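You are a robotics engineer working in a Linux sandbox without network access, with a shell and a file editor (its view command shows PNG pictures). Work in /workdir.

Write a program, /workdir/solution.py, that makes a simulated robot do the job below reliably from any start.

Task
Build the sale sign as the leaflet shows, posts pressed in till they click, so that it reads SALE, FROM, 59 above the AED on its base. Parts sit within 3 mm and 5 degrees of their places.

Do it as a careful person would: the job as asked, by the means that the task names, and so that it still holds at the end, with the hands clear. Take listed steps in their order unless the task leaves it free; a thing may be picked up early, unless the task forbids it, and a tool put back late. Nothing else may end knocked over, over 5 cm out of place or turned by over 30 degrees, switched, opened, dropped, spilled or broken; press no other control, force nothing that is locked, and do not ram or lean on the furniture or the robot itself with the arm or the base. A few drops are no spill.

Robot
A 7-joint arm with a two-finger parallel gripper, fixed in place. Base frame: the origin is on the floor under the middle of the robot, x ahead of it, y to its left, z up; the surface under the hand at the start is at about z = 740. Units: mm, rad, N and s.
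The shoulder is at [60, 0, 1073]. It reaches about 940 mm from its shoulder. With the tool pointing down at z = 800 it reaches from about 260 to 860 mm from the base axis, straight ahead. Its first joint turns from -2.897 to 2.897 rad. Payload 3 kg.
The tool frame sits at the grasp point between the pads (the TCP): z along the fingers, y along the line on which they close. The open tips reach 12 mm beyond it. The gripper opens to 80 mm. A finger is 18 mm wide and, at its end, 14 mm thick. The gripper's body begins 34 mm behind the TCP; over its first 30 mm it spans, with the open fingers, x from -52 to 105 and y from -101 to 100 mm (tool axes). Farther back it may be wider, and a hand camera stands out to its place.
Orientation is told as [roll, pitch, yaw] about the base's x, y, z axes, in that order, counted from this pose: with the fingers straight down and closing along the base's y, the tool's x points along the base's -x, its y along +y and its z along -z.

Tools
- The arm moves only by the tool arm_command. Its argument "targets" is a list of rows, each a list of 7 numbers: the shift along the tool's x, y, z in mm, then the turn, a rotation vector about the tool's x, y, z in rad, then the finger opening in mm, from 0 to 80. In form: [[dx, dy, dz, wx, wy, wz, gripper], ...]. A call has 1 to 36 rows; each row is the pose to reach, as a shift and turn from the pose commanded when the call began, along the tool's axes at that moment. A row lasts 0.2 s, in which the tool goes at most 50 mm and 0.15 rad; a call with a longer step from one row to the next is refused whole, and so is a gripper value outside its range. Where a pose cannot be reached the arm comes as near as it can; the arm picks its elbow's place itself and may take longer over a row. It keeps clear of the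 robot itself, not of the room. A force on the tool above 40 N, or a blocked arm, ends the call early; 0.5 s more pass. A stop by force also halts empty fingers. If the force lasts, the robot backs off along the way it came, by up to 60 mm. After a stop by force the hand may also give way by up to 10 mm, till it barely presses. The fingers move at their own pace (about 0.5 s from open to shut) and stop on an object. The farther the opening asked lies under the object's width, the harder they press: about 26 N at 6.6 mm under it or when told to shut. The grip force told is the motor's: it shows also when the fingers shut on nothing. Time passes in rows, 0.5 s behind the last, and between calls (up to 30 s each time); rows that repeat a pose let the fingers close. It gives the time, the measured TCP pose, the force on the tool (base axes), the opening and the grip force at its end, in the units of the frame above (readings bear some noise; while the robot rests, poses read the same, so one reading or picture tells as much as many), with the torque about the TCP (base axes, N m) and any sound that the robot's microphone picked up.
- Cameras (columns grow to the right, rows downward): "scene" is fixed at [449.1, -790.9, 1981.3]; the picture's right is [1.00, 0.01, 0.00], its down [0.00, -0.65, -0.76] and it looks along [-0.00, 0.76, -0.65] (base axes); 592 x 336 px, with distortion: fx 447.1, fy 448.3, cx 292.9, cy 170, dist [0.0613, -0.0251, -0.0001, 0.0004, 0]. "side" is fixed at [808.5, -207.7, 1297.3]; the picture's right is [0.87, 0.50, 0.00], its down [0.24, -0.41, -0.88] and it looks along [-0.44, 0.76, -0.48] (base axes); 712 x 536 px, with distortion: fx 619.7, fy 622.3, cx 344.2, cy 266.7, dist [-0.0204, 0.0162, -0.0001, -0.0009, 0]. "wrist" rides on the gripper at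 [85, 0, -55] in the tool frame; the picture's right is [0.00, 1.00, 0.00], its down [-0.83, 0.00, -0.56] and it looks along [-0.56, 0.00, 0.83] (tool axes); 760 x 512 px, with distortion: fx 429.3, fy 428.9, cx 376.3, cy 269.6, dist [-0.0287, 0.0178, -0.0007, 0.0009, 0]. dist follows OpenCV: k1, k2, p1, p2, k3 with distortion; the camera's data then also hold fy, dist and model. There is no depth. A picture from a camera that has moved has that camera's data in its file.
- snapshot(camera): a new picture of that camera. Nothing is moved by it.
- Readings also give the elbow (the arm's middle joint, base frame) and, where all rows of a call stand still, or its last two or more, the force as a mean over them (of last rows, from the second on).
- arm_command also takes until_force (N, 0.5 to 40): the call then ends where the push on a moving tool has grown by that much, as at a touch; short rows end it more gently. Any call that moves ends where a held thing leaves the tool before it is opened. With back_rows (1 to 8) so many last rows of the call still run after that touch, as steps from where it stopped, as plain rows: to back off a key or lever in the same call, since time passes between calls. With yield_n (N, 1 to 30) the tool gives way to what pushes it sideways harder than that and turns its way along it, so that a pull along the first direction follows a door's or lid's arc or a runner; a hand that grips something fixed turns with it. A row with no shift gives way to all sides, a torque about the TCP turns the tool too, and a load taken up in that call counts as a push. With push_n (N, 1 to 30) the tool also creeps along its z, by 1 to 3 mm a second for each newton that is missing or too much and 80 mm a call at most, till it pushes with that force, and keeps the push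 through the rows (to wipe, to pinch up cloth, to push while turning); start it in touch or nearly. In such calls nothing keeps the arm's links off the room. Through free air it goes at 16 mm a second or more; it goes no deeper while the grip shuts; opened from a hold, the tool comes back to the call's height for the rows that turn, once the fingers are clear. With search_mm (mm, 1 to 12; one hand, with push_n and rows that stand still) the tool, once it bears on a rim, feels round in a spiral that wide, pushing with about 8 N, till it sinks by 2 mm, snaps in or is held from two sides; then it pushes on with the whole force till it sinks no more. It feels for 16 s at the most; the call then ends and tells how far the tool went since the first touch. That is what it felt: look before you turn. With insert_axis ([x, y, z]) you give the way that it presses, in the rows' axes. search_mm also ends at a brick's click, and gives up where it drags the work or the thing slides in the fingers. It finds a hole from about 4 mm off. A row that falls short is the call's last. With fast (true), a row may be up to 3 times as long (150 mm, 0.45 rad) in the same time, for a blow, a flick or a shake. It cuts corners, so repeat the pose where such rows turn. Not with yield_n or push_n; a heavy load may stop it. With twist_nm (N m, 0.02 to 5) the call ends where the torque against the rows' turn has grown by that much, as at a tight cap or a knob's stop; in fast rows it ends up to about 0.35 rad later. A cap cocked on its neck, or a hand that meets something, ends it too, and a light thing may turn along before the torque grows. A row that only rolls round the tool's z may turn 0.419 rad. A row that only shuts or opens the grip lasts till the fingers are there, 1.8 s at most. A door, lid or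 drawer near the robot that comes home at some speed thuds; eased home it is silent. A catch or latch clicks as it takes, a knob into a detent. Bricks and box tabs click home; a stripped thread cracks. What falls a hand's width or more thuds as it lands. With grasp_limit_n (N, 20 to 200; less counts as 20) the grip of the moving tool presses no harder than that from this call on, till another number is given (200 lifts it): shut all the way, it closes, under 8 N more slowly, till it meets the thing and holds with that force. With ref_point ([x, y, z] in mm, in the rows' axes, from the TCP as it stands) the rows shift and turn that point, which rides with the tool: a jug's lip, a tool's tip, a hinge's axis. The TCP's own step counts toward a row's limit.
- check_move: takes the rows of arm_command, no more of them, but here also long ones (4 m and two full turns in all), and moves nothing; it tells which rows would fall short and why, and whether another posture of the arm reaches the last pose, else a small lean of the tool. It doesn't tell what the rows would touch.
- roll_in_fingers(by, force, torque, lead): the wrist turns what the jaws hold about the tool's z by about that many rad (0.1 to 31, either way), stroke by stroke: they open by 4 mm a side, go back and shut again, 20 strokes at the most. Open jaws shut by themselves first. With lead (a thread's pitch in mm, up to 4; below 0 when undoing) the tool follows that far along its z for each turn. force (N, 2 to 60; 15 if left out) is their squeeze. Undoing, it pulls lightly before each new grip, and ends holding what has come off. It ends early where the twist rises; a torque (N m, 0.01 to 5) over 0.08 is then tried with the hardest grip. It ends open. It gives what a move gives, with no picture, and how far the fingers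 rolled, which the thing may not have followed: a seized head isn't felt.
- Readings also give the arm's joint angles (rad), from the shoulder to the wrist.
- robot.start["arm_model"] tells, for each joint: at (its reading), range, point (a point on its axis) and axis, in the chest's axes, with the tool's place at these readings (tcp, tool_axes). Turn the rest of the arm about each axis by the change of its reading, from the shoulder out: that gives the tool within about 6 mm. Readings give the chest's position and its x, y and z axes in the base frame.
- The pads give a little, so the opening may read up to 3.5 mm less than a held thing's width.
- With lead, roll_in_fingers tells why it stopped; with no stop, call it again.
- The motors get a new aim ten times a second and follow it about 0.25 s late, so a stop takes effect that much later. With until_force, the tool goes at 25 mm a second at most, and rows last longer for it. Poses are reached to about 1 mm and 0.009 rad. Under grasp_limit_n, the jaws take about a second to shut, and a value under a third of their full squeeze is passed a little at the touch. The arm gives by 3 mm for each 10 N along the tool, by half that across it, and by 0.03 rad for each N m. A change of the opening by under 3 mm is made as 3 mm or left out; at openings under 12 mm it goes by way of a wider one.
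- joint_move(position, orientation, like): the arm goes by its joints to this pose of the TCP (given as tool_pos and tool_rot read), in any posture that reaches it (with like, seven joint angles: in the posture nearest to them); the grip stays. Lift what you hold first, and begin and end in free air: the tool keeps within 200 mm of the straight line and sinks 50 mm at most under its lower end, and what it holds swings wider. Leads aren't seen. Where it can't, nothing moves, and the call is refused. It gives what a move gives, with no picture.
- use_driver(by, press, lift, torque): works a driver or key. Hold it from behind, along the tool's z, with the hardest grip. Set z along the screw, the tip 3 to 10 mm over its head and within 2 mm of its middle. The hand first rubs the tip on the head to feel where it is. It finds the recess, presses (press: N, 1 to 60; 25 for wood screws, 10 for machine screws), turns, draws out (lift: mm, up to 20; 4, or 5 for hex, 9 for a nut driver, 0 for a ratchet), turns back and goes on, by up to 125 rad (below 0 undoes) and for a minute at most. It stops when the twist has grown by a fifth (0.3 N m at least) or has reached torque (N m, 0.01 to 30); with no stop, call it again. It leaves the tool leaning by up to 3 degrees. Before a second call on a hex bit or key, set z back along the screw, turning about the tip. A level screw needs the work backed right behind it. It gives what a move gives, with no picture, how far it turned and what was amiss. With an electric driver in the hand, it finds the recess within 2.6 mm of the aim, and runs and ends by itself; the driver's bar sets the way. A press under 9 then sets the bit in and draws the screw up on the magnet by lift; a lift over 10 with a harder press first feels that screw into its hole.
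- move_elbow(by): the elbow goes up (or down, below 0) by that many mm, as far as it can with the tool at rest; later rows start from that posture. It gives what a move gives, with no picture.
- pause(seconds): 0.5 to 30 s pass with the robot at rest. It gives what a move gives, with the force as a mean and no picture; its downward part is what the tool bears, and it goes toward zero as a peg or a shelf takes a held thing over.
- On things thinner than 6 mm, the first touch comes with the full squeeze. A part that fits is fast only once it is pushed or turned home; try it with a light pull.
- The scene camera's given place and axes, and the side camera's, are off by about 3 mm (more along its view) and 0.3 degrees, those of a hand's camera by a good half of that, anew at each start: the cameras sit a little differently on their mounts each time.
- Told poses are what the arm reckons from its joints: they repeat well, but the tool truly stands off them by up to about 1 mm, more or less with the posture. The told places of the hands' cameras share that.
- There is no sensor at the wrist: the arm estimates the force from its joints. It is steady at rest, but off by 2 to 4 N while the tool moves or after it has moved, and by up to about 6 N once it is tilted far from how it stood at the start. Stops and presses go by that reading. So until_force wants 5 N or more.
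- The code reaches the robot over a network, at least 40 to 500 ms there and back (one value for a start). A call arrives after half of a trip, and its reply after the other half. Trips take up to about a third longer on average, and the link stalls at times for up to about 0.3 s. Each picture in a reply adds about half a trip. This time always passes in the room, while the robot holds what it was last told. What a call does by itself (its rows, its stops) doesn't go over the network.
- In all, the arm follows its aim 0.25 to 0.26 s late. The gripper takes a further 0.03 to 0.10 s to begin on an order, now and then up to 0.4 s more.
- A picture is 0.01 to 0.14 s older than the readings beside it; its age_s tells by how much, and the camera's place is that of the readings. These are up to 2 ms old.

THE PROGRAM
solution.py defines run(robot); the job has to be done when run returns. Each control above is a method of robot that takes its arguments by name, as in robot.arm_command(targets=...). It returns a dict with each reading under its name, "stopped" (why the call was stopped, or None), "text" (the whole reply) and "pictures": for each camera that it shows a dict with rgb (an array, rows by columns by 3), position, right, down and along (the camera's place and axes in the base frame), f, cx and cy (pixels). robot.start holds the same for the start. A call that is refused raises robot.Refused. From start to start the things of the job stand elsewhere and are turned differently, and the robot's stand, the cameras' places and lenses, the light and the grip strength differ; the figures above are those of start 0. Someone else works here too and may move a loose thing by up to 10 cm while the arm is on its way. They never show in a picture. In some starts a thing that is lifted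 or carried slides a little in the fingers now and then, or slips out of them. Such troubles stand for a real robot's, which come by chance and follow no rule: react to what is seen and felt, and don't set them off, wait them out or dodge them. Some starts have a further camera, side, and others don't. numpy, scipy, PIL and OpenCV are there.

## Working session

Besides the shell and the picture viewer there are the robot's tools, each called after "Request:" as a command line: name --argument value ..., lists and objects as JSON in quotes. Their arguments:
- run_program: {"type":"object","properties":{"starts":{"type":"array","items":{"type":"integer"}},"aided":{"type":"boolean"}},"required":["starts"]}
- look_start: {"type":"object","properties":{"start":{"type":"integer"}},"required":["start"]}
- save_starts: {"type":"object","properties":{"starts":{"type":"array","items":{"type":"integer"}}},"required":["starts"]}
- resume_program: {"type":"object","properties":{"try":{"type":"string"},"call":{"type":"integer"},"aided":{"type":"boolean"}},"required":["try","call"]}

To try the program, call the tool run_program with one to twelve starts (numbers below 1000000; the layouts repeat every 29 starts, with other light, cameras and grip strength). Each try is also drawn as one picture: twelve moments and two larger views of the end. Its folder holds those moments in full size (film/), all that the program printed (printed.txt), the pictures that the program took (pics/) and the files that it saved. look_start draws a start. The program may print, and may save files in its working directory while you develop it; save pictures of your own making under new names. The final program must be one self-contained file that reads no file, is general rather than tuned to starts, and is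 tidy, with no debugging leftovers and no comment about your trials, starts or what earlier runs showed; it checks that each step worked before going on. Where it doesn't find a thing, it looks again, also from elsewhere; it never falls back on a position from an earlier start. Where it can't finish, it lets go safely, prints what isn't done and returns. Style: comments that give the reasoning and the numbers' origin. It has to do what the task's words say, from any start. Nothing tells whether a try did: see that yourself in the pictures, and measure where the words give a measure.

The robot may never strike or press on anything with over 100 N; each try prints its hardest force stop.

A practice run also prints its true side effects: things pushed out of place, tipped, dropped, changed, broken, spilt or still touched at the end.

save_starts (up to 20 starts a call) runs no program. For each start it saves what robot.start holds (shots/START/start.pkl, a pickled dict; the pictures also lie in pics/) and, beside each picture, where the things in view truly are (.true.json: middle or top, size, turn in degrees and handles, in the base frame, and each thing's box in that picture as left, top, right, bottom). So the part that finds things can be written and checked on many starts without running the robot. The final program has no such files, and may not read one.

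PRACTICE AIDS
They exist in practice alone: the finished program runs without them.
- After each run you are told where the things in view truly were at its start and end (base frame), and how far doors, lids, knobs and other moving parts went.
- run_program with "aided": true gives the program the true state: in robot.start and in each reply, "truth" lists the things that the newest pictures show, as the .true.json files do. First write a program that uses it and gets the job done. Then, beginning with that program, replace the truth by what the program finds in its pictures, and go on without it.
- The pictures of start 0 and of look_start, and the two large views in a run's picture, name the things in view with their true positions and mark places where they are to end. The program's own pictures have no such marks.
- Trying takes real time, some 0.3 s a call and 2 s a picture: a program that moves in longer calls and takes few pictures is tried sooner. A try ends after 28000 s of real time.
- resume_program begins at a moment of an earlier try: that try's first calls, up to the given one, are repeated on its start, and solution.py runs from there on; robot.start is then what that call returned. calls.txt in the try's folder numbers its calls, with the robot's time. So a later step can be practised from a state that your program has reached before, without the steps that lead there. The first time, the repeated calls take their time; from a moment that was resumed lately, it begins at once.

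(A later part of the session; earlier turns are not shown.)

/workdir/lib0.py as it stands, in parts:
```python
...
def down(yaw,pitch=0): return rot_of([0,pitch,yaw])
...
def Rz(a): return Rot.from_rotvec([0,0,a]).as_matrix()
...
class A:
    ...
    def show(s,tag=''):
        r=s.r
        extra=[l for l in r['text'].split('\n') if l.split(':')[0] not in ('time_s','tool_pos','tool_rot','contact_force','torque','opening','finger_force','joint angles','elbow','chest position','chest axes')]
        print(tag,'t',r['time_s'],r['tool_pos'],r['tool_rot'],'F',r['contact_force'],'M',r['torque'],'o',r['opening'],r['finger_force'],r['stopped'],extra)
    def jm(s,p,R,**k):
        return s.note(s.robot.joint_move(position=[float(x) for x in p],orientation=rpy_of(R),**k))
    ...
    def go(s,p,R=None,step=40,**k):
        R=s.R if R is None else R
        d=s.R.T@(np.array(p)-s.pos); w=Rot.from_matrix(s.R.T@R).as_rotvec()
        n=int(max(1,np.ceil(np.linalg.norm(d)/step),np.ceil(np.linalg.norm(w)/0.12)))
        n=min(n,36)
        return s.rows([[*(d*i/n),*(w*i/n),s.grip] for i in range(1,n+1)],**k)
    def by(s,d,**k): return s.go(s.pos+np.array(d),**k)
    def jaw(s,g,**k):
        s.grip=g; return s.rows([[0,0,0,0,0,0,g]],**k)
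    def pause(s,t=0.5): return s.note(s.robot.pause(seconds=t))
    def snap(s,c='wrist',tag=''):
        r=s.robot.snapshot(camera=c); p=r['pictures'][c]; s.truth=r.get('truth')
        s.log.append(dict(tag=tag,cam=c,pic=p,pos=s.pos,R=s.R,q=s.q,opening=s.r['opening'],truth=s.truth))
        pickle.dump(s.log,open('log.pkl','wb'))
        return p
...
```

View /workdir/v/z.png

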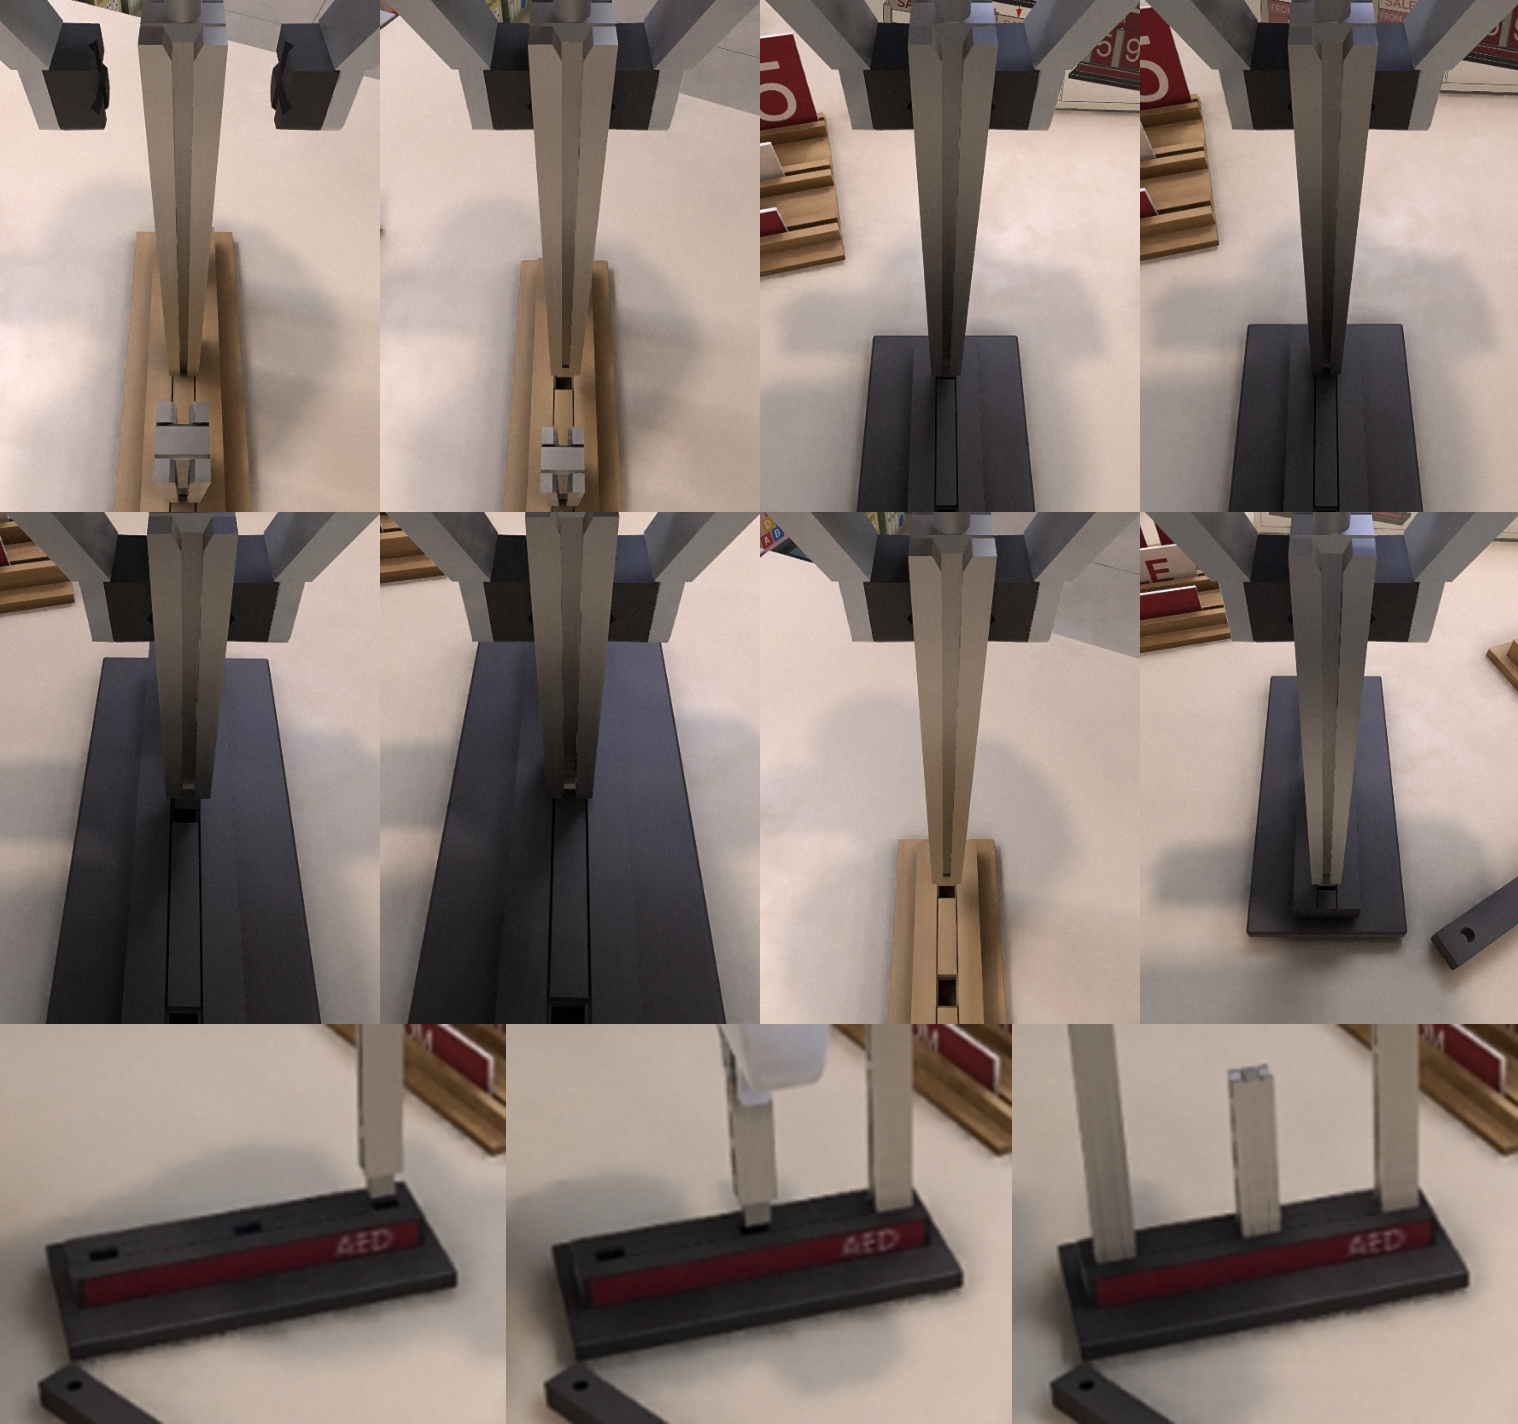

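```bash
cd /workdir; python3 - <<'EOF'
s=open('lib0.py').read()
s=s.replace("'chest position','chest axes')]","'chest position','chest axes','mean force') and not l.startswith(('joints allow','stopped'))]").replace("r['stopped'],extra)","(r['stopped'] or '')[:60],extra)")
open('lib0.py','w').write(s)
EOF
cat lib0.py > solution.py; cat >> solution.py <<'EOF'
def run(robot):
    a=A(robot)
    B=np.array([336.8,421.3,0]); b=0.8388; ex=Rz(b)[:,0]; Z=np.array([0,0,1.])
    def tr(*names):
        a.snap('scene')
        for t in a.truth:
            if any(n in t['name'] for n in names): print('    ',t['name'],Rz(b).T@(t['centre']-B),t['yaw'],t['tilt'])
    R=down(b); a.jaw(40)
    for sx,zg in[(-82,954),(82,954)]:
        a.go(B+ex*sx+Z*1040,R); a.go(B+ex*sx+Z*zg,R); a.jaw(0); a.show('grip')
        for f in (12,18,24,32):
            a.by([0,0,-14],step=1.5,until_force=f); a.show('press%d'%f)
            if 'click' in a.r['text']: break
        a.by([0,0,3],step=1,until_force=8); a.show('pull')
        a.jaw(40); a.by([0,0,90])
    # short post: straddled by the camera stalk is too high, so press with the shut tips
    tr('post')
    r=-0.4916; K=np.array([328.5,743.45,0]); kx=Rz(r)[:,0]; ky=Rz(r)[:,1]
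    R=down(r+np.pi); a.go([300,550,1060]); a.jm(K-ky*62.5+kx*10+Z*950,R); a.go(K-ky*62.5+kx*10+Z*767,R); a.show('rack'); a.snap(tag='rack'); a.jaw(0); a.show('rack grip')
    d=np.array([-40,-75,0.]); a.by(d,step=10); a.show('pulled'); a.jaw(40); a.show(); a.by([0,0,180]); a.snap(tag='rack2'); print([(t['name'],t['centre'],t['yaw']) for t in a.truth])
    K=K+d
    def card(x,y,h,gx,flip,sx,zrel,tag):
        R=down(r+np.pi*flip); p=K+kx*(x+gx)+ky*y; top=747.5+h
        a.jaw(20); a.jm(p+Z*980,R); a.go(p+Z*(top-4),R); a.snap(tag=tag+' pre'); a.jaw(0); a.show(tag+' grip'); a.by([0,0,30],step=10); a.snap(tag=tag+' held')
        a.go(p-ky*60+Z*1000,R); a.go(p-ky*100+Z*(1000+h),R)
        R=down(b+np.pi*flip); q=B+ex*(sx+gx)
        a.go(q+Z*(1000+h),R); a.go(q+Z*(985+h-4),R); a.pause(); a.show('hover'); a.snap(tag=tag+' hover')
        a.go(q+Z*zrel,R,step=6,until_force=6); a.show('down'); a.snap(tag=tag+' down'); a.snap('side',tag)
        a.jaw(20); a.show('open'); a.pause(); a.show(); a.go(q+Z*1060); a.snap(tag=tag+' done'); tr('card','strip')
    card(85,62.5,100,0,1,-41,946,'five')
    card(-85,62.5,100,-4,1,41,906,'nine')
    card(10,-62.5,40,37,1,0,911,'from')
    card(10,-2.5,50,58,1,0,961,'sale')
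    p=np.array([406.5,264.7,0]); R=down(-0.2); a.jaw(50); a.jm(p+Z*1000,R); a.go(p+Z*755,R); a.jaw(0); a.show('bar'); a.by([0,0,280]); a.snap(tag='bar held'); R=down(b); a.go(B+Z*1030,R); a.go(B+Z*1000,R); a.snap(tag='bar hover')
    for f in (6,12,18,24):
        a.by([0,0,-26],step=2,until_force=f); a.show('press%d'%f)
        if 'click' in a.r['text']: break
    a.jaw(50); a.by([0,0,90]); a.snap(tag='bar done'); a.snap('side','end'); tr('card','strip','bar','post')
EOF
```

```text
(no output)
```

Request:
resume_program --try "006_start0" --call 70 --aided true

```text
start 0: the program ran to its end; ended at 302 s after 133 calls; force stops 0; side effects: none; picture: runs/007_start0/film.png
truly, at the start (base frame, mm): sign base middle [337.0, 422.0, 757.0], turned 48.0 degrees; number nine card middle [284.0, 840.0, 798.0], turned -28.0 degrees; number five card middle [433.0, 759.0, 798.0], turned -28.0 degrees; red word strip middle [308.0, 684.0, 768.0], turned -28.0 degrees; white word strip middle [337.0, 737.0, 773.0], turned -28.0 degrees; black top bar middle [407.0, 265.0, 748.0], turned -11.0 degrees; long post middle [638.0, 362.0, 862.0], turned -20.0 degrees; short post middle [581.0, 383.0, 809.0], turned -20.0 degrees; long post middle [694.0, 342.0, 862.0], turned -20.0 degrees
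truly, at the end (base frame, mm): sign base middle [337.0, 422.0, 757.0], turned 48.0 degrees; number nine card middle [365.0, 452.0, 824.0], turned 48.0 degrees; number five card middle [310.0, 391.0, 824.0], turned 48.0 degrees; red word strip middle [338.0, 422.0, 894.0], turned 48.0 degrees; white word strip middle [338.0, 422.0, 939.0], turned 48.0 degrees; black top bar middle [407.0, 265.0, 748.0], turned -11.0 degrees; long post middle [392.0, 483.0, 868.0], turned 48.0 degrees; short post middle [337.0, 422.0, 814.0], turned 48.0 degrees; long post middle [283.0, 361.0, 868.0], turned 48.0 degrees; number three card middle [318.0, 724.0, 798.0], turned -28.0 degrees; card rack middle [288.0, 668.0, 751.0], turned -28.0 degrees; post holder middle [638.0, 362.0, 754.0], turned -20.0 degrees
ip [151.03 190.55 773.  ] -28.0 0
     number three card [212.6 216.3 798. ] -28.0 0
     card rack [150.89 201.18 751.  ] -28.0 0
sale grip t 254.1 [347.2, 634.3, 793.5] [-0.002, -0.002, 2.648] F [-0.4, 1.1, -1.1] M [-0.21, -0.05, 0.04] o 2.6 25.9  []
hover t 264.0 [375.8, 464.1, 1031.0] [-0.001, -0.003, -2.302] F [-0.4, -0.1, 1.3] M [-0.02, 0.0, 0.01] o 2.6 25.6  []
down t 267.7 [375.5, 464.8, 961.3] [0.0, -0.003, -2.302] F [2.9, -0.4, 0.6] M [-0.11, 0.1, 0.11] o 2.6 26.0  []
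open t 269.3 [375.0, 464.9, 961.2] [-0.007, 0.003, -2.302] F [0.7, 0.9, -0.7] M [-0.14, 0.17, 0.13] o 19.6 0.1  []
 t 270.6 [375.1, 464.9, 961.2] [-0.007, 0.003, -2.302] F [0.7, 0.8, -0.5] M [-0.14, 0.18, 0.13] o 19.6 0.1  []
     number nine card [ 41.68  -0.46 825.  ] 48.0 1
     number five card [-40.45  -0.32 824.  ] 48.0 0
     red word strip [  0.65   0.32 895.  ] 48.0 0
     white word strip [  0.65   0.32 940.  ] 48.0 0
     number three card [212.6 216.3 798. ] -28.0 0
     card rack [150.89 201.18 751.  ] -28.0 0
bar t 282.3 [408.9, 265.0, 790.6] [0.009, 0.003, -0.206] F [-0.9, 1.4, -0.4] M [-0.17, -0.04, 0.02] o 0.0 20.1  ['the forearm leant on something, up to 13 N', 'stops so far: 1']
press6 t 292.0 [337.2, 420.8, 976.4] [0.0, -0.003, 0.836] F [0.5, -0.3, 1.3] M [-0.09, 0.14, 0.1] o 0.0 20.5 stopped in row 13: the force on the tool changed by as much  ['stops so far: 1']
press12 t 293.6 [337.4, 420.8, 976.3] [0.0, -0.003, 0.836] F [-0.2, -0.2, 2.7] M [-0.11, 0.18, 0.08] o 0.0 20.9 stopped in row 4: the force on the tool changed by as much a ['stops so far: 1']
press18 t 295.3 [338.0, 420.6, 976.1] [0.0, -0.003, 0.836] F [-0.7, -0.1, 5.5] M [-0.15, 0.13, 0.02] o 0.0 19.8 stopped in row 5: the force on the tool changed by as much a ['stops so far: 1']
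press24 t 297.3 [338.1, 420.8, 976.0] [0.0, -0.004, 0.838] F [-0.2, 0.4, 5.4] M [-0.11, 0.13, 0.0] o 0.0 20.1 stopped in row 6: the force on the tool changed by as much a ['stops so far: 1']
     number nine card [ 41.68  -0.46 824.  ] 48.0 0
     number five card [-40.45  -0.32 824.  ] 48.0 0
     red word strip [  1.32  -0.42 894.  ] 48.0 0
     white word strip [  1.32  -0.42 939.  ] 48.0 0
     black top bar [ -69.34 -156.68  748.  ] -11.0 0
     long post [ 82.79   0.18 868.  ] 48.0 0
     short post [  0.65   0.32 814.  ] 48.0 0
     long post [-80.81  -0.28 868.  ] 48.0 0
     number three card [212.6 216.3 798. ] -28.0 0
     card rack [150.89 201.18 751.  ] -28.0 0
     post holder [ 157.2  -263.68  754.  ] -20.0 0
```

```bash
cd /workdir; cat runs/007_start0/printed.txt | cut -c1-420 | head -150; ls runs/007_start0 runs/007_start0/film
```

```text
grip t 118.8 [282.1, 359.7, 954.4] [-0.002, -0.007, 0.836] F [-1.2, 1.0, -1.4] M [0.05, -0.22, 0.1] o 16.0 25.5  []
press12 t 120.5 [283.1, 360.6, 954.2] [-0.002, -0.007, 0.836] F [-1.1, 1.4, -0.5] M [0.04, -0.11, 0.03] o 16.0 26.0 stopped in row 5: the force on the tool changed by as much a []
press18 t 122.6 [282.0, 360.3, 953.0] [0.0, -0.009, 0.836] F [-1.8, 1.0, 0.1] M [0.0, -0.13, 0.0] o 16.0 25.5 stopped in row 7: the force on the tool changed by as much a ['heard: snap']
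press24 t 125.1 [282.2, 360.4, 952.7] [0.0, -0.007, 0.836] F [-4.0, -0.4, 1.1] M [0.08, -0.3, 0.1] o 16.0 25.8 stopped in row 9: the force on the tool changed by as much a []
press32 t 127.7 [282.6, 360.4, 952.4] [0.0, -0.009, 0.836] F [-1.9, 0.3, -0.1] M [-0.01, -0.03, 0.11] o 16.0 25.7 stopped in row 10: the force on the tool changed by as much  []
pull t 129.0 [282.4, 360.0, 952.4] [0.0, -0.011, 0.836] F [0.5, 6.9, -3.4] M [0.13, -0.02, 0.1] o 16.0 26.3  []
grip t 135.9 [391.0, 482.1, 953.6] [0.002, -0.001, 0.836] F [1.1, 0.8, -0.5] M [-0.19, -0.01, 0.08] o 16.0 26.3  []
press12 t 138.0 [391.3, 482.8, 953.5] [-0.002, -0.003, 0.836] F [1.0, 0.6, 1.4] M [-0.13, -0.01, 0.07] o 16.0 26.0 stopped in row 7: the force on the tool changed by as much a []
press18 t 140.3 [391.9, 482.6, 952.1] [-0.002, -0.003, 0.836] F [-0.2, -2.3, 0.7] M [-0.08, 0.03, 0.14] o 16.0 25.9 stopped in row 8: the force on the tool changed by as much a ['heard: snap']
press24 t 143.1 [391.8, 482.3, 951.9] [0.0, -0.009, 0.838] F [1.1, 0.5, 0.8] M [-0.08, -0.05, 0.13] o 16.0 26.2 stopped in row 10: the force on the tool changed by as much  []
press32 t 145.8 [392.1, 482.5, 951.4] [0.0, -0.009, 0.836] F [-0.4, -5.1, 26.1] M [-0.15, 0.06, 0.08] o 15.8 26.0  []
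pull t 147.1 [392.0, 482.5, 950.7] [0.0, -0.009, 0.836] F [-0.6, -4.4, 20.5] M [-0.08, -0.03, 0.09] o 16.0 26.2  []
     long post [ 82.79   0.18 868.  ] 48.0 0
     short post [  0.65   0.32 815.  ] 48.0 0
     long post [-80.81  -0.28 868.  ] 48.0 0
     post holder [ 157.2  -263.68  754.  ] -20.0 0
rack t 156.4 [307.6, 682.9, 767.0] [0.0, 0.0, 2.649] F [-0.7, 0.5, 0.1] M [-0.1, -0.15, 0.05] o 40.0 0.1  []
rack grip t 157.9 [307.7, 682.9, 767.1] [-0.002, 0.0, 2.649] F [-0.1, 0.6, -0.1] M [0.07, -0.14, 0.04] o 20.6 26.1  []
pulled t 160.4 [267.8, 608.5, 767.2] [-0.005, -0.001, 2.65] F [0.3, 1.1, 1.5] M [0.04, 0.08, 0.01] o 20.6 25.8  []
 t 161.7 [267.7, 608.0, 767.1] [0.004, 0.002, 2.649] F [0.6, 1.1, 1.5] M [-0.11, 0.15, 0.01] o 40.5 0.1  []
[('sign base', [337.0, 422.0, 757.0], 48.0), ('number nine card', [243.0, 764.0, 798.0], -28.0), ('number five card', [392.0, 681.0, 798.0], -28.0), ('red word strip', [267.0, 608.0, 768.0], -28.0), ('white word strip', [296.0, 661.0, 773.0], -28.0), ('black top bar', [407.0, 265.0, 748.0], -11.0), ('long post', [392.0, 483.0, 868.0], 48.0), ('short post', [337.0, 422.0, 815.0], 48.0), ('long post', [283.0, 361.0, 86
five grip t 169.6 [393.3, 683.8, 844.0] [-0.002, 0.0, 2.649] F [-0.6, -0.2, -0.6] M [-0.12, -0.03, 0.11] o 2.6 25.9  []
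hover t 179.4 [309.9, 390.9, 1081.5] [0.002, 0.003, -2.302] F [-0.2, 1.4, -1.0] M [-0.14, -0.02, 0.04] o 2.6 25.6  []
down t 185.9 [309.2, 390.9, 946.1] [-0.005, 0.0, -2.304] F [0.2, 4.3, -1.5] M [-0.05, -0.11, 0.02] o 2.6 26.3  []
open t 187.4 [308.2, 390.7, 945.7] [-0.005, 0.0, -2.304] F [-1.0, 1.4, -1.6] M [-0.14, -0.05, 0.11] o 19.6 0.1  []
 t 188.6 [308.3, 390.8, 945.8] [-0.005, 0.0, -2.304] F [-1.0, 1.4, -1.5] M [-0.15, -0.05, 0.11] o 19.6 0.0  []
     number nine card [192.22 298.82 798.  ] -28.0 0
     number five card [-40.45  -0.32 824.  ] 48.0 0
     red word strip [ 92.89 175.96 768.  ] -28.0 0
     white word strip [151.03 190.55 773.  ] -28.0 0
     card rack [150.89 201.18 751.  ] -28.0 0
     number three card [212.6 216.3 798. ] -28.0 0
nine grip t 197.8 [239.6, 765.7, 843.3] [-0.003, 0.002, 2.651] F [0.1, 1.1, -0.5] M [-0.18, 0.01, 0.0] o 2.6 26.5  []
hover t 208.1 [361.1, 449.0, 1081.3] [0.002, 0.009, -2.299] F [0.1, -0.2, -1.0] M [0.06, -0.04, -0.05] o 2.6 25.6  []
down t 216.0 [361.2, 448.5, 905.8] [0.003, -0.002, -2.301] F [0.5, 1.1, -0.8] M [0.07, -0.16, -0.01] o 2.6 25.9  []
open t 217.7 [361.3, 448.5, 905.8] [-0.003, -0.007, -2.301] F [-0.3, 0.8, -0.5] M [-0.06, -0.05, 0.03] o 19.6 0.0  []
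 t 218.9 [361.3, 448.5, 905.8] [-0.003, -0.007, -2.301] F [-0.4, 0.7, -0.4] M [-0.05, -0.07, 0.03] o 19.6 0.1  []
     number nine card [ 41.68  -0.46 825.  ] 48.0 1
     number five card [-40.45  -0.32 824.  ] 48.0 0
     red word strip [ 92.89 175.96 768.  ] -28.0 0
     white word strip [151.03 190.55 773.  ] -28.0 0
     number three card [212.6 216.3 798. ] -28.0 0
     card rack [150.89 201.18 751.  ] -28.0 0
from grip t 227.6 [300.1, 590.9, 784.1] [-0.002, 0.004, 2.651] F [0.1, 0.0, -0.8] M [0.07, 0.0, -0.05] o 2.6 25.9  []
hover t 237.1 [361.2, 448.4, 1020.2] [0.005, -0.002, -2.3] F [1.2, 1.3, -0.2] M [-0.15, 0.1, 0.08] o 2.6 26.0  []
down t 242.4 [361.6, 448.7, 911.0] [-0.007, 0.0, -2.3] F [1.3, -0.3, 0.7] M [-0.02, 0.13, -0.03] o 2.6 25.6  []
open t 244.1 [361.6, 448.7, 911.1] [-0.007, 0.0, -2.3] F [0.7, -0.4, 0.4] M [-0.02, 0.13, -0.01] o 19.6 0.1  []
 t 245.3 [361.6, 448.7, 911.1] [-0.007, 0.0, -2.3] F [0.8, -0.5, 0.4] M [-0.01, 0.14, -0.01] o 19.6 0.1  []
     number nine card [ 41.68  -0.46 825.  ] 48.0 1
     number five card [-40.45  -0.32 824.  ] 48.0 0
     red word strip [  0.65   0.32 895.  ] 48.0 0
     white word strip [151.03 190.55 773.  ] -28.0 0
     number three card [212.6 216.3 798. ] -28.0 0
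     card rack [150.89 201.18 751.  ] -28.0 0
sale grip t 254.1 [347.2, 634.3, 793.5] [-0.002, -0.002, 2.648] F [-0.4, 1.1, -1.1] M [-0.21, -0.05, 0.04] o 2.6 25.9  []
hover t 264.0 [375.8, 464.1, 1031.0] [-0.001, -0.003, -2.302] F [-0.4, -0.1, 1.3] M [-0.02, 0.0, 0.01] o 2.6 25.6  []
down t 267.7 [375.5, 464.8, 961.3] [0.0, -0.003, -2.302] F [2.9, -0.4, 0.6] M [-0.11, 0.1, 0.11] o 2.6 26.0  []
open t 269.3 [375.0, 464.9, 961.2] [-0.007, 0.003, -2.302] F [0.7, 0.9, -0.7] M [-0.14, 0.17, 0.13] o 19.6 0.1  []
 t 270.6 [375.1, 464.9, 961.2] [-0.007, 0.003, -2.302] F [0.7, 0.8, -0.5] M [-0.14, 0.18, 0.13] o 19.6 0.1  []
     number nine card [ 41.68  -0.46 825.  ] 48.0 1
     number five card [-40.45  -0.32 824.  ] 48.0 0
     red word strip [  0.65   0.32 895.  ] 48.0 0
     white word strip [  0.65   0.32 940.  ] 48.0 0
     number three card [212.6 216.3 798. ] -28.0 0
     card rack [150.89 201.18 751.  ] -28.0 0
bar t 282.3 [408.9, 265.0, 790.6] [0.009, 0.003, -0.206] F [-0.9, 1.4, -0.4] M [-0.17, -0.04, 0.02] o 0.0 20.1  ['the forearm leant on something, up to 13 N', 'stops so far: 1']
press6 t 292.0 [337.2, 420.8, 976.4] [0.0, -0.003, 0.836] F [0.5, -0.3, 1.3] M [-0.09, 0.14, 0.1] o 0.0 20.5 stopped in row 13: the force on the tool changed by as much  ['stops so far: 1']
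press12 t 293.6 [337.4, 420.8, 976.3] [0.0, -0.003, 0.836] F [-0.2, -0.2, 2.7] M [-0.11, 0.18, 0.08] o 0.0 20.9 stopped in row 4: the force on the tool changed by as much a ['stops so far: 1']
press18 t 295.3 [338.0, 420.6, 976.1] [0.0, -0.003, 0.836] F [-0.7, -0.1, 5.5] M [-0.15, 0.13, 0.02] o 0.0 19.8 stopped in row 5: the force on the tool changed by as much a ['stops so far: 1']
press24 t 297.3 [338.1, 420.8, 976.0] [0.0, -0.004, 0.838] F [-0.2, 0.4, 5.4] M [-0.11, 0.13, 0.0] o 0.0 20.1 stopped in row 6: the force on the tool changed by as much a ['stops so far: 1']
     number nine card [ 41.68  -0.46 824.  ] 48.0 0
     number five card [-40.45  -0.32 824.  ] 48.0 0
     red word strip [  1.32  -0.42 894.  ] 48.0 0
     white word strip [  1.32  -0.42 939.  ] 48.0 0
     black top bar [ -69.34 -156.68  748.  ] -11.0 0
     long post [ 82.79   0.18 868.  ] 48.0 0
     short post [  0.65   0.32 814.  ] 48.0 0
     long post [-80.81  -0.28 868.  ] 48.0 0
     number three card [212.6 216.3 798. ] -28.0 0
     card rack [150.89 201.18 751.  ] -28.0 0
     post holder [ 157.2  -263.68  754.  ] -20.0 0
runs/007_start0:
calls.txt
film
film.png
log.pkl
pics
printed.txt
solution.py

runs/007_start0/film:
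00_0s.png
01_17s.png
02_33s.png
03_71s.png
04_88s.png
05_121s.png
06_143s.png
07_170s.png
08_190s.png
09_235s.png
10_272s.png
11_302s.png
```

```bash
cd /workdir; cat solution.py; cat dev/ef.py
```

```text
import numpy as np, cv2
from scipy.spatial.transform import Rotation as Rot
R0=np.diag([-1.,1,-1])
def rot_of(rpy): return Rot.from_euler('xyz',rpy).as_matrix()@R0
def rpy_of(R): return Rot.from_matrix(R@R0).as_euler('xyz').tolist()
def down(yaw,pitch=0): return rot_of([0,pitch,yaw])
def truth(r,name):
    return [t for t in r['truth'] if t['name']==name] if isinstance(r['truth'],list) else [t for t in r['truth']['things'] if t['name']==name]
import pickle
np.set_printoptions(precision=2,suppress=True,linewidth=200)
def Rz(a): return Rot.from_rotvec([0,0,a]).as_matrix()
def Ry(a): return Rot.from_rotvec([0,a,0]).as_matrix()
def Rx(a): return Rot.from_rotvec([a,0,0]).as_matrix()
class A:
    def __init__(s,robot):
        s.robot=robot; s.grip=80; s.note(robot.start); s.log=[]; s.truth=robot.start.get('truth')
    def note(s,r):
        s.r=r
        if 'tool_pos' in r:
            s.pos=np.array(r['tool_pos']); s.R=rot_of(r['tool_rot']); s.q=np.array(r['joint angles'])
        return r
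    def show(s,tag=''):
        r=s.r
        extra=[l for l in r['text'].split('\n') if l.split(':')[0] not in ('time_s','tool_pos','tool_rot','contact_force','torque','opening','finger_force','joint angles','elbow','chest position','chest axes','mean force') and not l.startswith(('joints allow','stopped'))]
        print(tag,'t',r['time_s'],r['tool_pos'],r['tool_rot'],'F',r['contact_force'],'M',r['torque'],'o',r['opening'],r['finger_force'],(r['stopped'] or '')[:60],extra)
    def jm(s,p,R,**k):
        return s.note(s.robot.joint_move(position=[float(x) for x in p],orientation=rpy_of(R),**k))
    def rows(s,rows,**k):
        return s.note(s.robot.arm_command(targets=[[float(x) for x in r] for r in rows],**k))
    def go(s,p,R=None,step=40,**k):
        R=s.R if R is None else R
        d=s.R.T@(np.array(p)-s.pos); w=Rot.from_matrix(s.R.T@R).as_rotvec()
        n=int(max(1,np.ceil(np.linalg.norm(d)/step),np.ceil(np.linalg.norm(w)/0.12)))
        n=min(n,36)
        return s.rows([[*(d*i/n),*(w*i/n),s.grip] for i in range(1,n+1)],**k)
    def by(s,d,**k): return s.go(s.pos+np.array(d),**k)
    def jaw(s,g,**k):
        s.grip=g; return s.rows([[0,0,0,0,0,0,g]],**k)
    def pause(s,t=0.5): return s.note(s.robot.pause(seconds=t))
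    def snap(s,c='wrist',tag=''):
        r=s.robot.snapshot(camera=c); p=r['pictures'][c]; s.truth=r.get('truth')
        s.log.append(dict(tag=tag,cam=c,pic=p,pos=s.pos,R=s.R,q=s.q,opening=s.r['opening'],truth=s.truth))
        pickle.dump(s.log,open('log.pkl','wb'))
        return p
    def view(s,target,yaw,pitch,dist,tag='',roll=0):
        R=Rz(yaw)@Ry(pitch)@Rx(roll)@R0
        along=R@np.array([-0.56,0,0.83]); cam=np.array(target)-along*dist
        try: s.jm(cam-R@np.array([85,0,-55.]),R)
        except s.robot.Refused as e:
            print('refused',tag,e); return
        s.pause(1.0); return s.snap(tag=tag)
def run(robot):
    a=A(robot)
    B=np.array([336.8,421.3,0]); b=0.8388; ex=Rz(b)[:,0]; Z=np.array([0,0,1.])
    def tr(*names):
        a.snap('scene')
        for t in a.truth:
            if any(n in t['name'] for n in names): print('    ',t['name'],Rz(b).T@(t['centre']-B),t['yaw'],t['tilt'])
    R=down(b); a.jaw(40)
    for sx,zg in[(-82,954),(82,954)]:
        a.go(B+ex*sx+Z*1040,R); a.go(B+ex*sx+Z*zg,R); a.jaw(0); a.show('grip')
        for f in (12,18,24,32):
            a.by([0,0,-14],step=1.5,until_force=f); a.show('press%d'%f)
            if 'click' in a.r['text']: break
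        a.by([0,0,3],step=1,until_force=8); a.show('pull')
        a.jaw(40); a.by([0,0,90])
    # short post: straddled by the camera stalk is too high, so press with the shut tips
    tr('post')
    r=-0.4916; K=np.array([328.5,743.45,0]); kx=Rz(r)[:,0]; ky=Rz(r)[:,1]
    R=down(r+np.pi); a.go([300,550,1060]); a.jm(K-ky*62.5+kx*10+Z*950,R); a.go(K-ky*62.5+kx*10+Z*767,R); a.show('rack'); a.snap(tag='rack'); a.jaw(0); a.show('rack grip')
    d=np.array([-40,-75,0.]); a.by(d,step=10); a.show('pulled'); a.jaw(40); a.show(); a.by([0,0,180]); a.snap(tag='rack2'); print([(t['name'],t['centre'],t['yaw']) for t in a.truth])
    K=K+d
    def card(x,y,h,gx,flip,sx,zrel,tag):
        R=down(r+np.pi*flip); p=K+kx*(x+gx)+ky*y; top=747.5+h
        a.jaw(20); a.jm(p+Z*980,R); a.go(p+Z*(top-4),R); a.snap(tag=tag+' pre'); a.jaw(0); a.show(tag+' grip'); a.by([0,0,30],step=10); a.snap(tag=tag+' held')
        a.go(p-ky*60+Z*1000,R); a.go(p-ky*100+Z*(1000+h),R)
        R=down(b+np.pi*flip); q=B+ex*(sx+gx)
        a.go(q+Z*(1000+h),R); a.go(q+Z*(985+h-4),R); a.pause(); a.show('hover'); a.snap(tag=tag+' hover')
        a.go(q+Z*zrel,R,step=6,until_force=6); a.show('down'); a.snap(tag=tag+' down'); a.snap('side',tag)
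        a.jaw(20); a.show('open'); a.pause(); a.show(); a.go(q+Z*1060); a.snap(tag=tag+' done'); tr('card','strip')
    card(85,62.5,100,0,1,-41,946,'five')
    card(-85,62.5,100,-4,1,41,906,'nine')
    card(10,-62.5,40,37,1,0,911,'from')
    card(10,-2.5,50,58,1,0,961,'sale')
    p=np.array([406.5,264.7,0]); R=down(-0.2); a.jaw(50); a.jm(p+Z*1000,R); a.go(p+Z*755,R); a.jaw(0); a.show('bar'); a.by([0,0,280]); a.snap(tag='bar held'); R=down(b); a.go(B+Z*1030,R); a.go(B+Z*1000,R); a.snap(tag='bar hover')
    for f in (6,12,18,24):
        a.by([0,0,-26],step=2,until_force=f); a.show('press%d'%f)
        if 'click' in a.r['text']: break
    a.jaw(50); a.by([0,0,90]); a.snap(tag='bar done'); a.snap('side','end'); tr('card','strip','bar','post')
import numpy as np, cv2
from scipy.spatial.transform import Rotation as Rot
np.set_printoptions(precision=2,suppress=True,linewidth=200)
def pose(p=(0,0,0),R=None):
    T=np.eye(4); T[:3,3]=p
    if R is not None: T[:3,:3]=R
    return T
def twist(v): return pose(v[:3],Rot.from_rotvec(v[3:]).as_matrix())
def flat(x,y,z,yaw): return twist(np.array([x,y,z,0,0,yaw]))
def app(T,P): return P@T[:3,:3].T+T[:3,3]
inv=np.linalg.inv
class View:
    def __init__(s,pic,tool=None,opening=80):
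        s.rgb=pic['rgb']; s.img=cv2.GaussianBlur(pic['rgb'].astype(np.float32),(0,0),0.7)
        U,_,Vt=np.linalg.svd(np.array([pic['right'],pic['down'],pic['along']]).T)
        s.told=pose(pic['position'],U@Vt); s.T=s.told.copy(); s.pic=pic; s.tool=tool; s.opening=opening
    def pix(s,C):
        p=s.pic; k1,k2,p1,p2,k3=p['dist']
        z=np.maximum(C[...,2],1); x=np.clip(C[...,0]/z,-1.5,1.5); y=np.clip(C[...,1]/z,-1.5,1.5); r=x*x+y*y; g=1+r*(k1+r*(k2+r*k3))
        return np.stack([p['cx']+p['f']*(x*g+2*p1*x*y+p2*(r+2*x*x)),p['cy']+p['fy']*(y*g+p1*(r+2*y*y)+2*p2*x*y)],-1)
    def project(s,P): return s.pix(app(inv(s.T),P))
    def sample(s,uv,img=None):
        uv=uv.astype(np.float32); sh=uv.shape[:-1]; m=uv.reshape(-1,sh[-1],2)
        return cv2.remap(s.img if img is None else img,m,None,cv2.INTER_CUBIC,borderMode=cv2.BORDER_REPLICATE).reshape(*sh,-1)
def box_edges(b,step):
    out=[]
    for a in range(3):
        i,j=(a+1)%3,(a+2)%3
        L=b[2*a+1]-b[2*a]; n=max(1,int(L/step))
        if L<2.5: continue
        for si in (0,1):
            for sj in (0,1):
                P=np.zeros((n,3)); P[:,a]=b[2*a]+L*(np.arange(n)+.5)/n; P[:,i]=b[2*i+si]; P[:,j]=b[2*j+sj]
                out.append((P,np.eye(3)[a],np.eye(3)[i]*(2*si-1),np.eye(3)[j]*(2*sj-1)))
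    return out
def hidden(P,eye,boxes,grow=0):
    b=np.array(boxes,float); lo=b[:,0::2]-grow; hi=b[:,1::2]+grow
    d=eye-P; d=np.where(abs(d)<1e-9,1e-9,d)
    t0=(lo[None]-P[:,None])/d[:,None]; t1=(hi[None]-P[:,None])/d[:,None]
    a=np.minimum(t0,t1).max(-1); c=np.maximum(t0,t1).min(-1)
    return ((a<c)&(c>0.002)&(a<1)).any(1)
def finger_boxes(o):
    h=o/2; B=[]
    for s in(-1,1):
        for y0,y1,z0,z1,x in[(0,15,-9,13,10),(6,27,-40,-9,12)]:
            B.append([-x,x,*sorted([s*(h+y0),s*(h+y1)]),z0,z1])
    return B
class Body:
    def __init__(s,boxes,T,step=4):
        s.boxes=np.array(boxes,float); s.T=T
        E=[(P,np.tile(d,(len(P),1)),np.tile(a,(len(P),1)),np.tile(b,(len(P),1)),np.full(len(P),k*12+i)) for k,bx in enumerate(boxes) for i,(P,d,a,b) in enumerate(box_edges(bx,step))]
        P,D,N1,N2,I=[np.concatenate(x) for x in zip(*E)]
        def inside(Q): return ((Q[:,None]>s.boxes[None,:,0::2])&(Q[:,None]<s.boxes[None,:,1::2])).all(-1).any(1)
        a=inside(P+.1*(N1-N2)); b=inside(P+.1*(N2-N1)); c=inside(P+.1*(N1+N2))
        keep=~(a|b|c)|((a!=b)&c)
        s.P,s.D,s.N1,s.N2,s.I=P[keep],D[keep],N1[keep],N2[keep],I[keep]
def visible(v,b,scene):
    W=app(b.T,b.P); eye=v.T[:3,3]; uv=v.project(W); h,w=v.rgb.shape[:2]
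    ok=(uv[:,0]>6)&(uv[:,0]<w-7)&(uv[:,1]>6)&(uv[:,1]<h-7)
    for o in scene:
        Ti=inv(o.T); ok&=~hidden(app(Ti,W),app(Ti,eye),o.boxes,-0.05)
    if v.tool is not None:
        Ti=inv(v.tool); ok&=~hidden(app(Ti,W),app(Ti,eye),finger_boxes(v.opening),1.5)
    return np.nonzero(ok)[0]
def measure(v,b,idx,rng):
    W=app(b.T,b.P[idx]); uv=v.project(W); t=v.project(W+b.D[idx]@b.T[:3,:3].T)-uv
    t/=np.linalg.norm(t,axis=1,keepdims=True)+1e-9; n=np.stack([-t[:,1],t[:,0]],1)
    s=np.arange(-rng-1,rng+1.01,.5)
    prof=sum(v.sample(uv[:,None]+n[:,None]*s[None,:,None]+k*t[:,None]) for k in(-2,-1,0,1,2))/5
    g=np.linalg.norm(prof[:,2:]-prof[:,:-2],axis=-1); s=s[1:-1]
    pk=(g[:,1:-1]>=g[:,:-2])&(g[:,1:-1]>g[:,2:])
    sc=pk*np.sqrt(g[:,1:-1])*np.exp(-.5*(s[1:-1]/(rng*.7))**2)
    k=sc.argmax(1)+1; r=np.arange(len(k)); a,m,c=g[r,k-1],g[r,k],g[r,k+1]
    off=s[k]+.25*(a-c)/np.minimum(a-2*m+c,-1e-6)
    w=np.clip((m-2.5)/12,0,1)*(sc.max(1)>0)
    return uv+n*np.clip(off,-rng,rng)[:,None],n,w
def fit(views,bodies,sig,scene=None,msig=None,mount=None,ranges=(10,6,4,2.5,2,2),vsig=None):
    scene=scene or bodies; T0=[b.T.copy() for b in bodies]; mount=np.eye(4) if mount is None else mount
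    nb=len(bodies); nv=len(views)
    S=np.concatenate([np.array(s,float) for s in sig]+[np.zeros(6) if msig is None else msig]+[np.zeros(6) if vsig is None else vsig]*nv); free=np.nonzero(S)[0]; x=np.zeros(len(S))
    def setx(x):
        for i,b in enumerate(bodies): b.T=T0[i]@twist(x[6*i:6*i+6])
        for j,v in enumerate(views): v.T=v.told@mount@twist(x[6*nb:6*nb+6])@twist(x[6*(nb+1+j):6*(nb+2+j)])
    for rng in ranges:
        setx(x); M=[]
        for v in views:
            for b in bodies:
                idx=visible(v,b,scene)
                if len(idx): M.append((v,b,idx,*measure(v,b,idx,rng)))
        def res(x):
            setx(x); return np.concatenate([((v.project(app(b.T,b.P[i]))-q)*n).sum(1) for v,b,i,q,n,w in M])
        w0=np.concatenate([m[5] for m in M]); r=res(x)
        J=np.stack([(res(x+np.eye(len(x))[k]*S[k]*1e-3)-r)*1e3 for k in free],1); d=np.zeros(len(free))
        for it in range(8):
            e=r+J@d; w=w0/(1+(e/(rng*.2))**2)
            d=np.linalg.solve(J.T@(J*w[:,None])+np.eye(len(free)),-J.T@(w*r)-x[free]/S[free])
        x[free]+=d*S[free]
    r=res(x)
    return x,M,r,w0,mount@twist(x[6*nb:6*nb+6])
def draw(v,M,scale=2):
    im=cv2.resize(v.rgb[:,:,::-1],None,fx=scale,fy=scale,interpolation=cv2.INTER_CUBIC)
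    for vv,b,i,q,n,w in M:
        if vv is v:
            uv=v.project(app(b.T,b.P[i])); e=((uv-q)*n).sum(1)
            for p,ww,ee in zip(uv,w,e):
                cv2.circle(im,tuple(((p+.5)*scale-.5).round().astype(int).tolist()),1,(255,0,0) if ww<.2 else (0,255,0) if abs(ee)<.6 else (0,0,255),-1)
    return im
def ortho(v,T,x0,x1,y0,y1,s):
    X,Y=np.meshgrid(np.arange(x0*s,x1*s+1)/s,np.arange(y1*s,y0*s-1,-1)/s)
    im=v.sample(v.project(app(T,np.stack([X,Y,0*X],-1))),v.rgb)[:,:,::-1].copy()
    return im
def edge_report(M,b):
    for I in np.unique(b.I):
        A=[];y=[];W=[]
        for v,bb,i,q,n,w in M:
            if bb is not b: continue
            k=b.I[i]==I
            if not k.any(): continue
            P=b.P[i][k]; uv=v.project(app(b.T,P))
            J=np.stack([((v.project(app(b.T,P+N[i][k]))-uv)*n[k]).sum(1) for N in(b.N1,b.N2)],1)
            A.append(J); y.append(((q[k]-uv)*n[k]).sum(1)); W.append(w[k])
        if not A: continue
        A=np.vstack(A); y=np.concatenate(y); W=np.concatenate(W)
        if W.sum()<3: continue
        w=W
        for _ in range(6):
            d=np.linalg.solve(A.T@(A*w[:,None])+.3*np.eye(2),A.T@(w*y)); w=W/(1+((y-A@d)/.5)**2)
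        k=b.I==I
        print(I,b.P[k].mean(0),b.N1[k][0],b.N2[k][0],d,'n',int(W.sum()),int(w.sum()))
```

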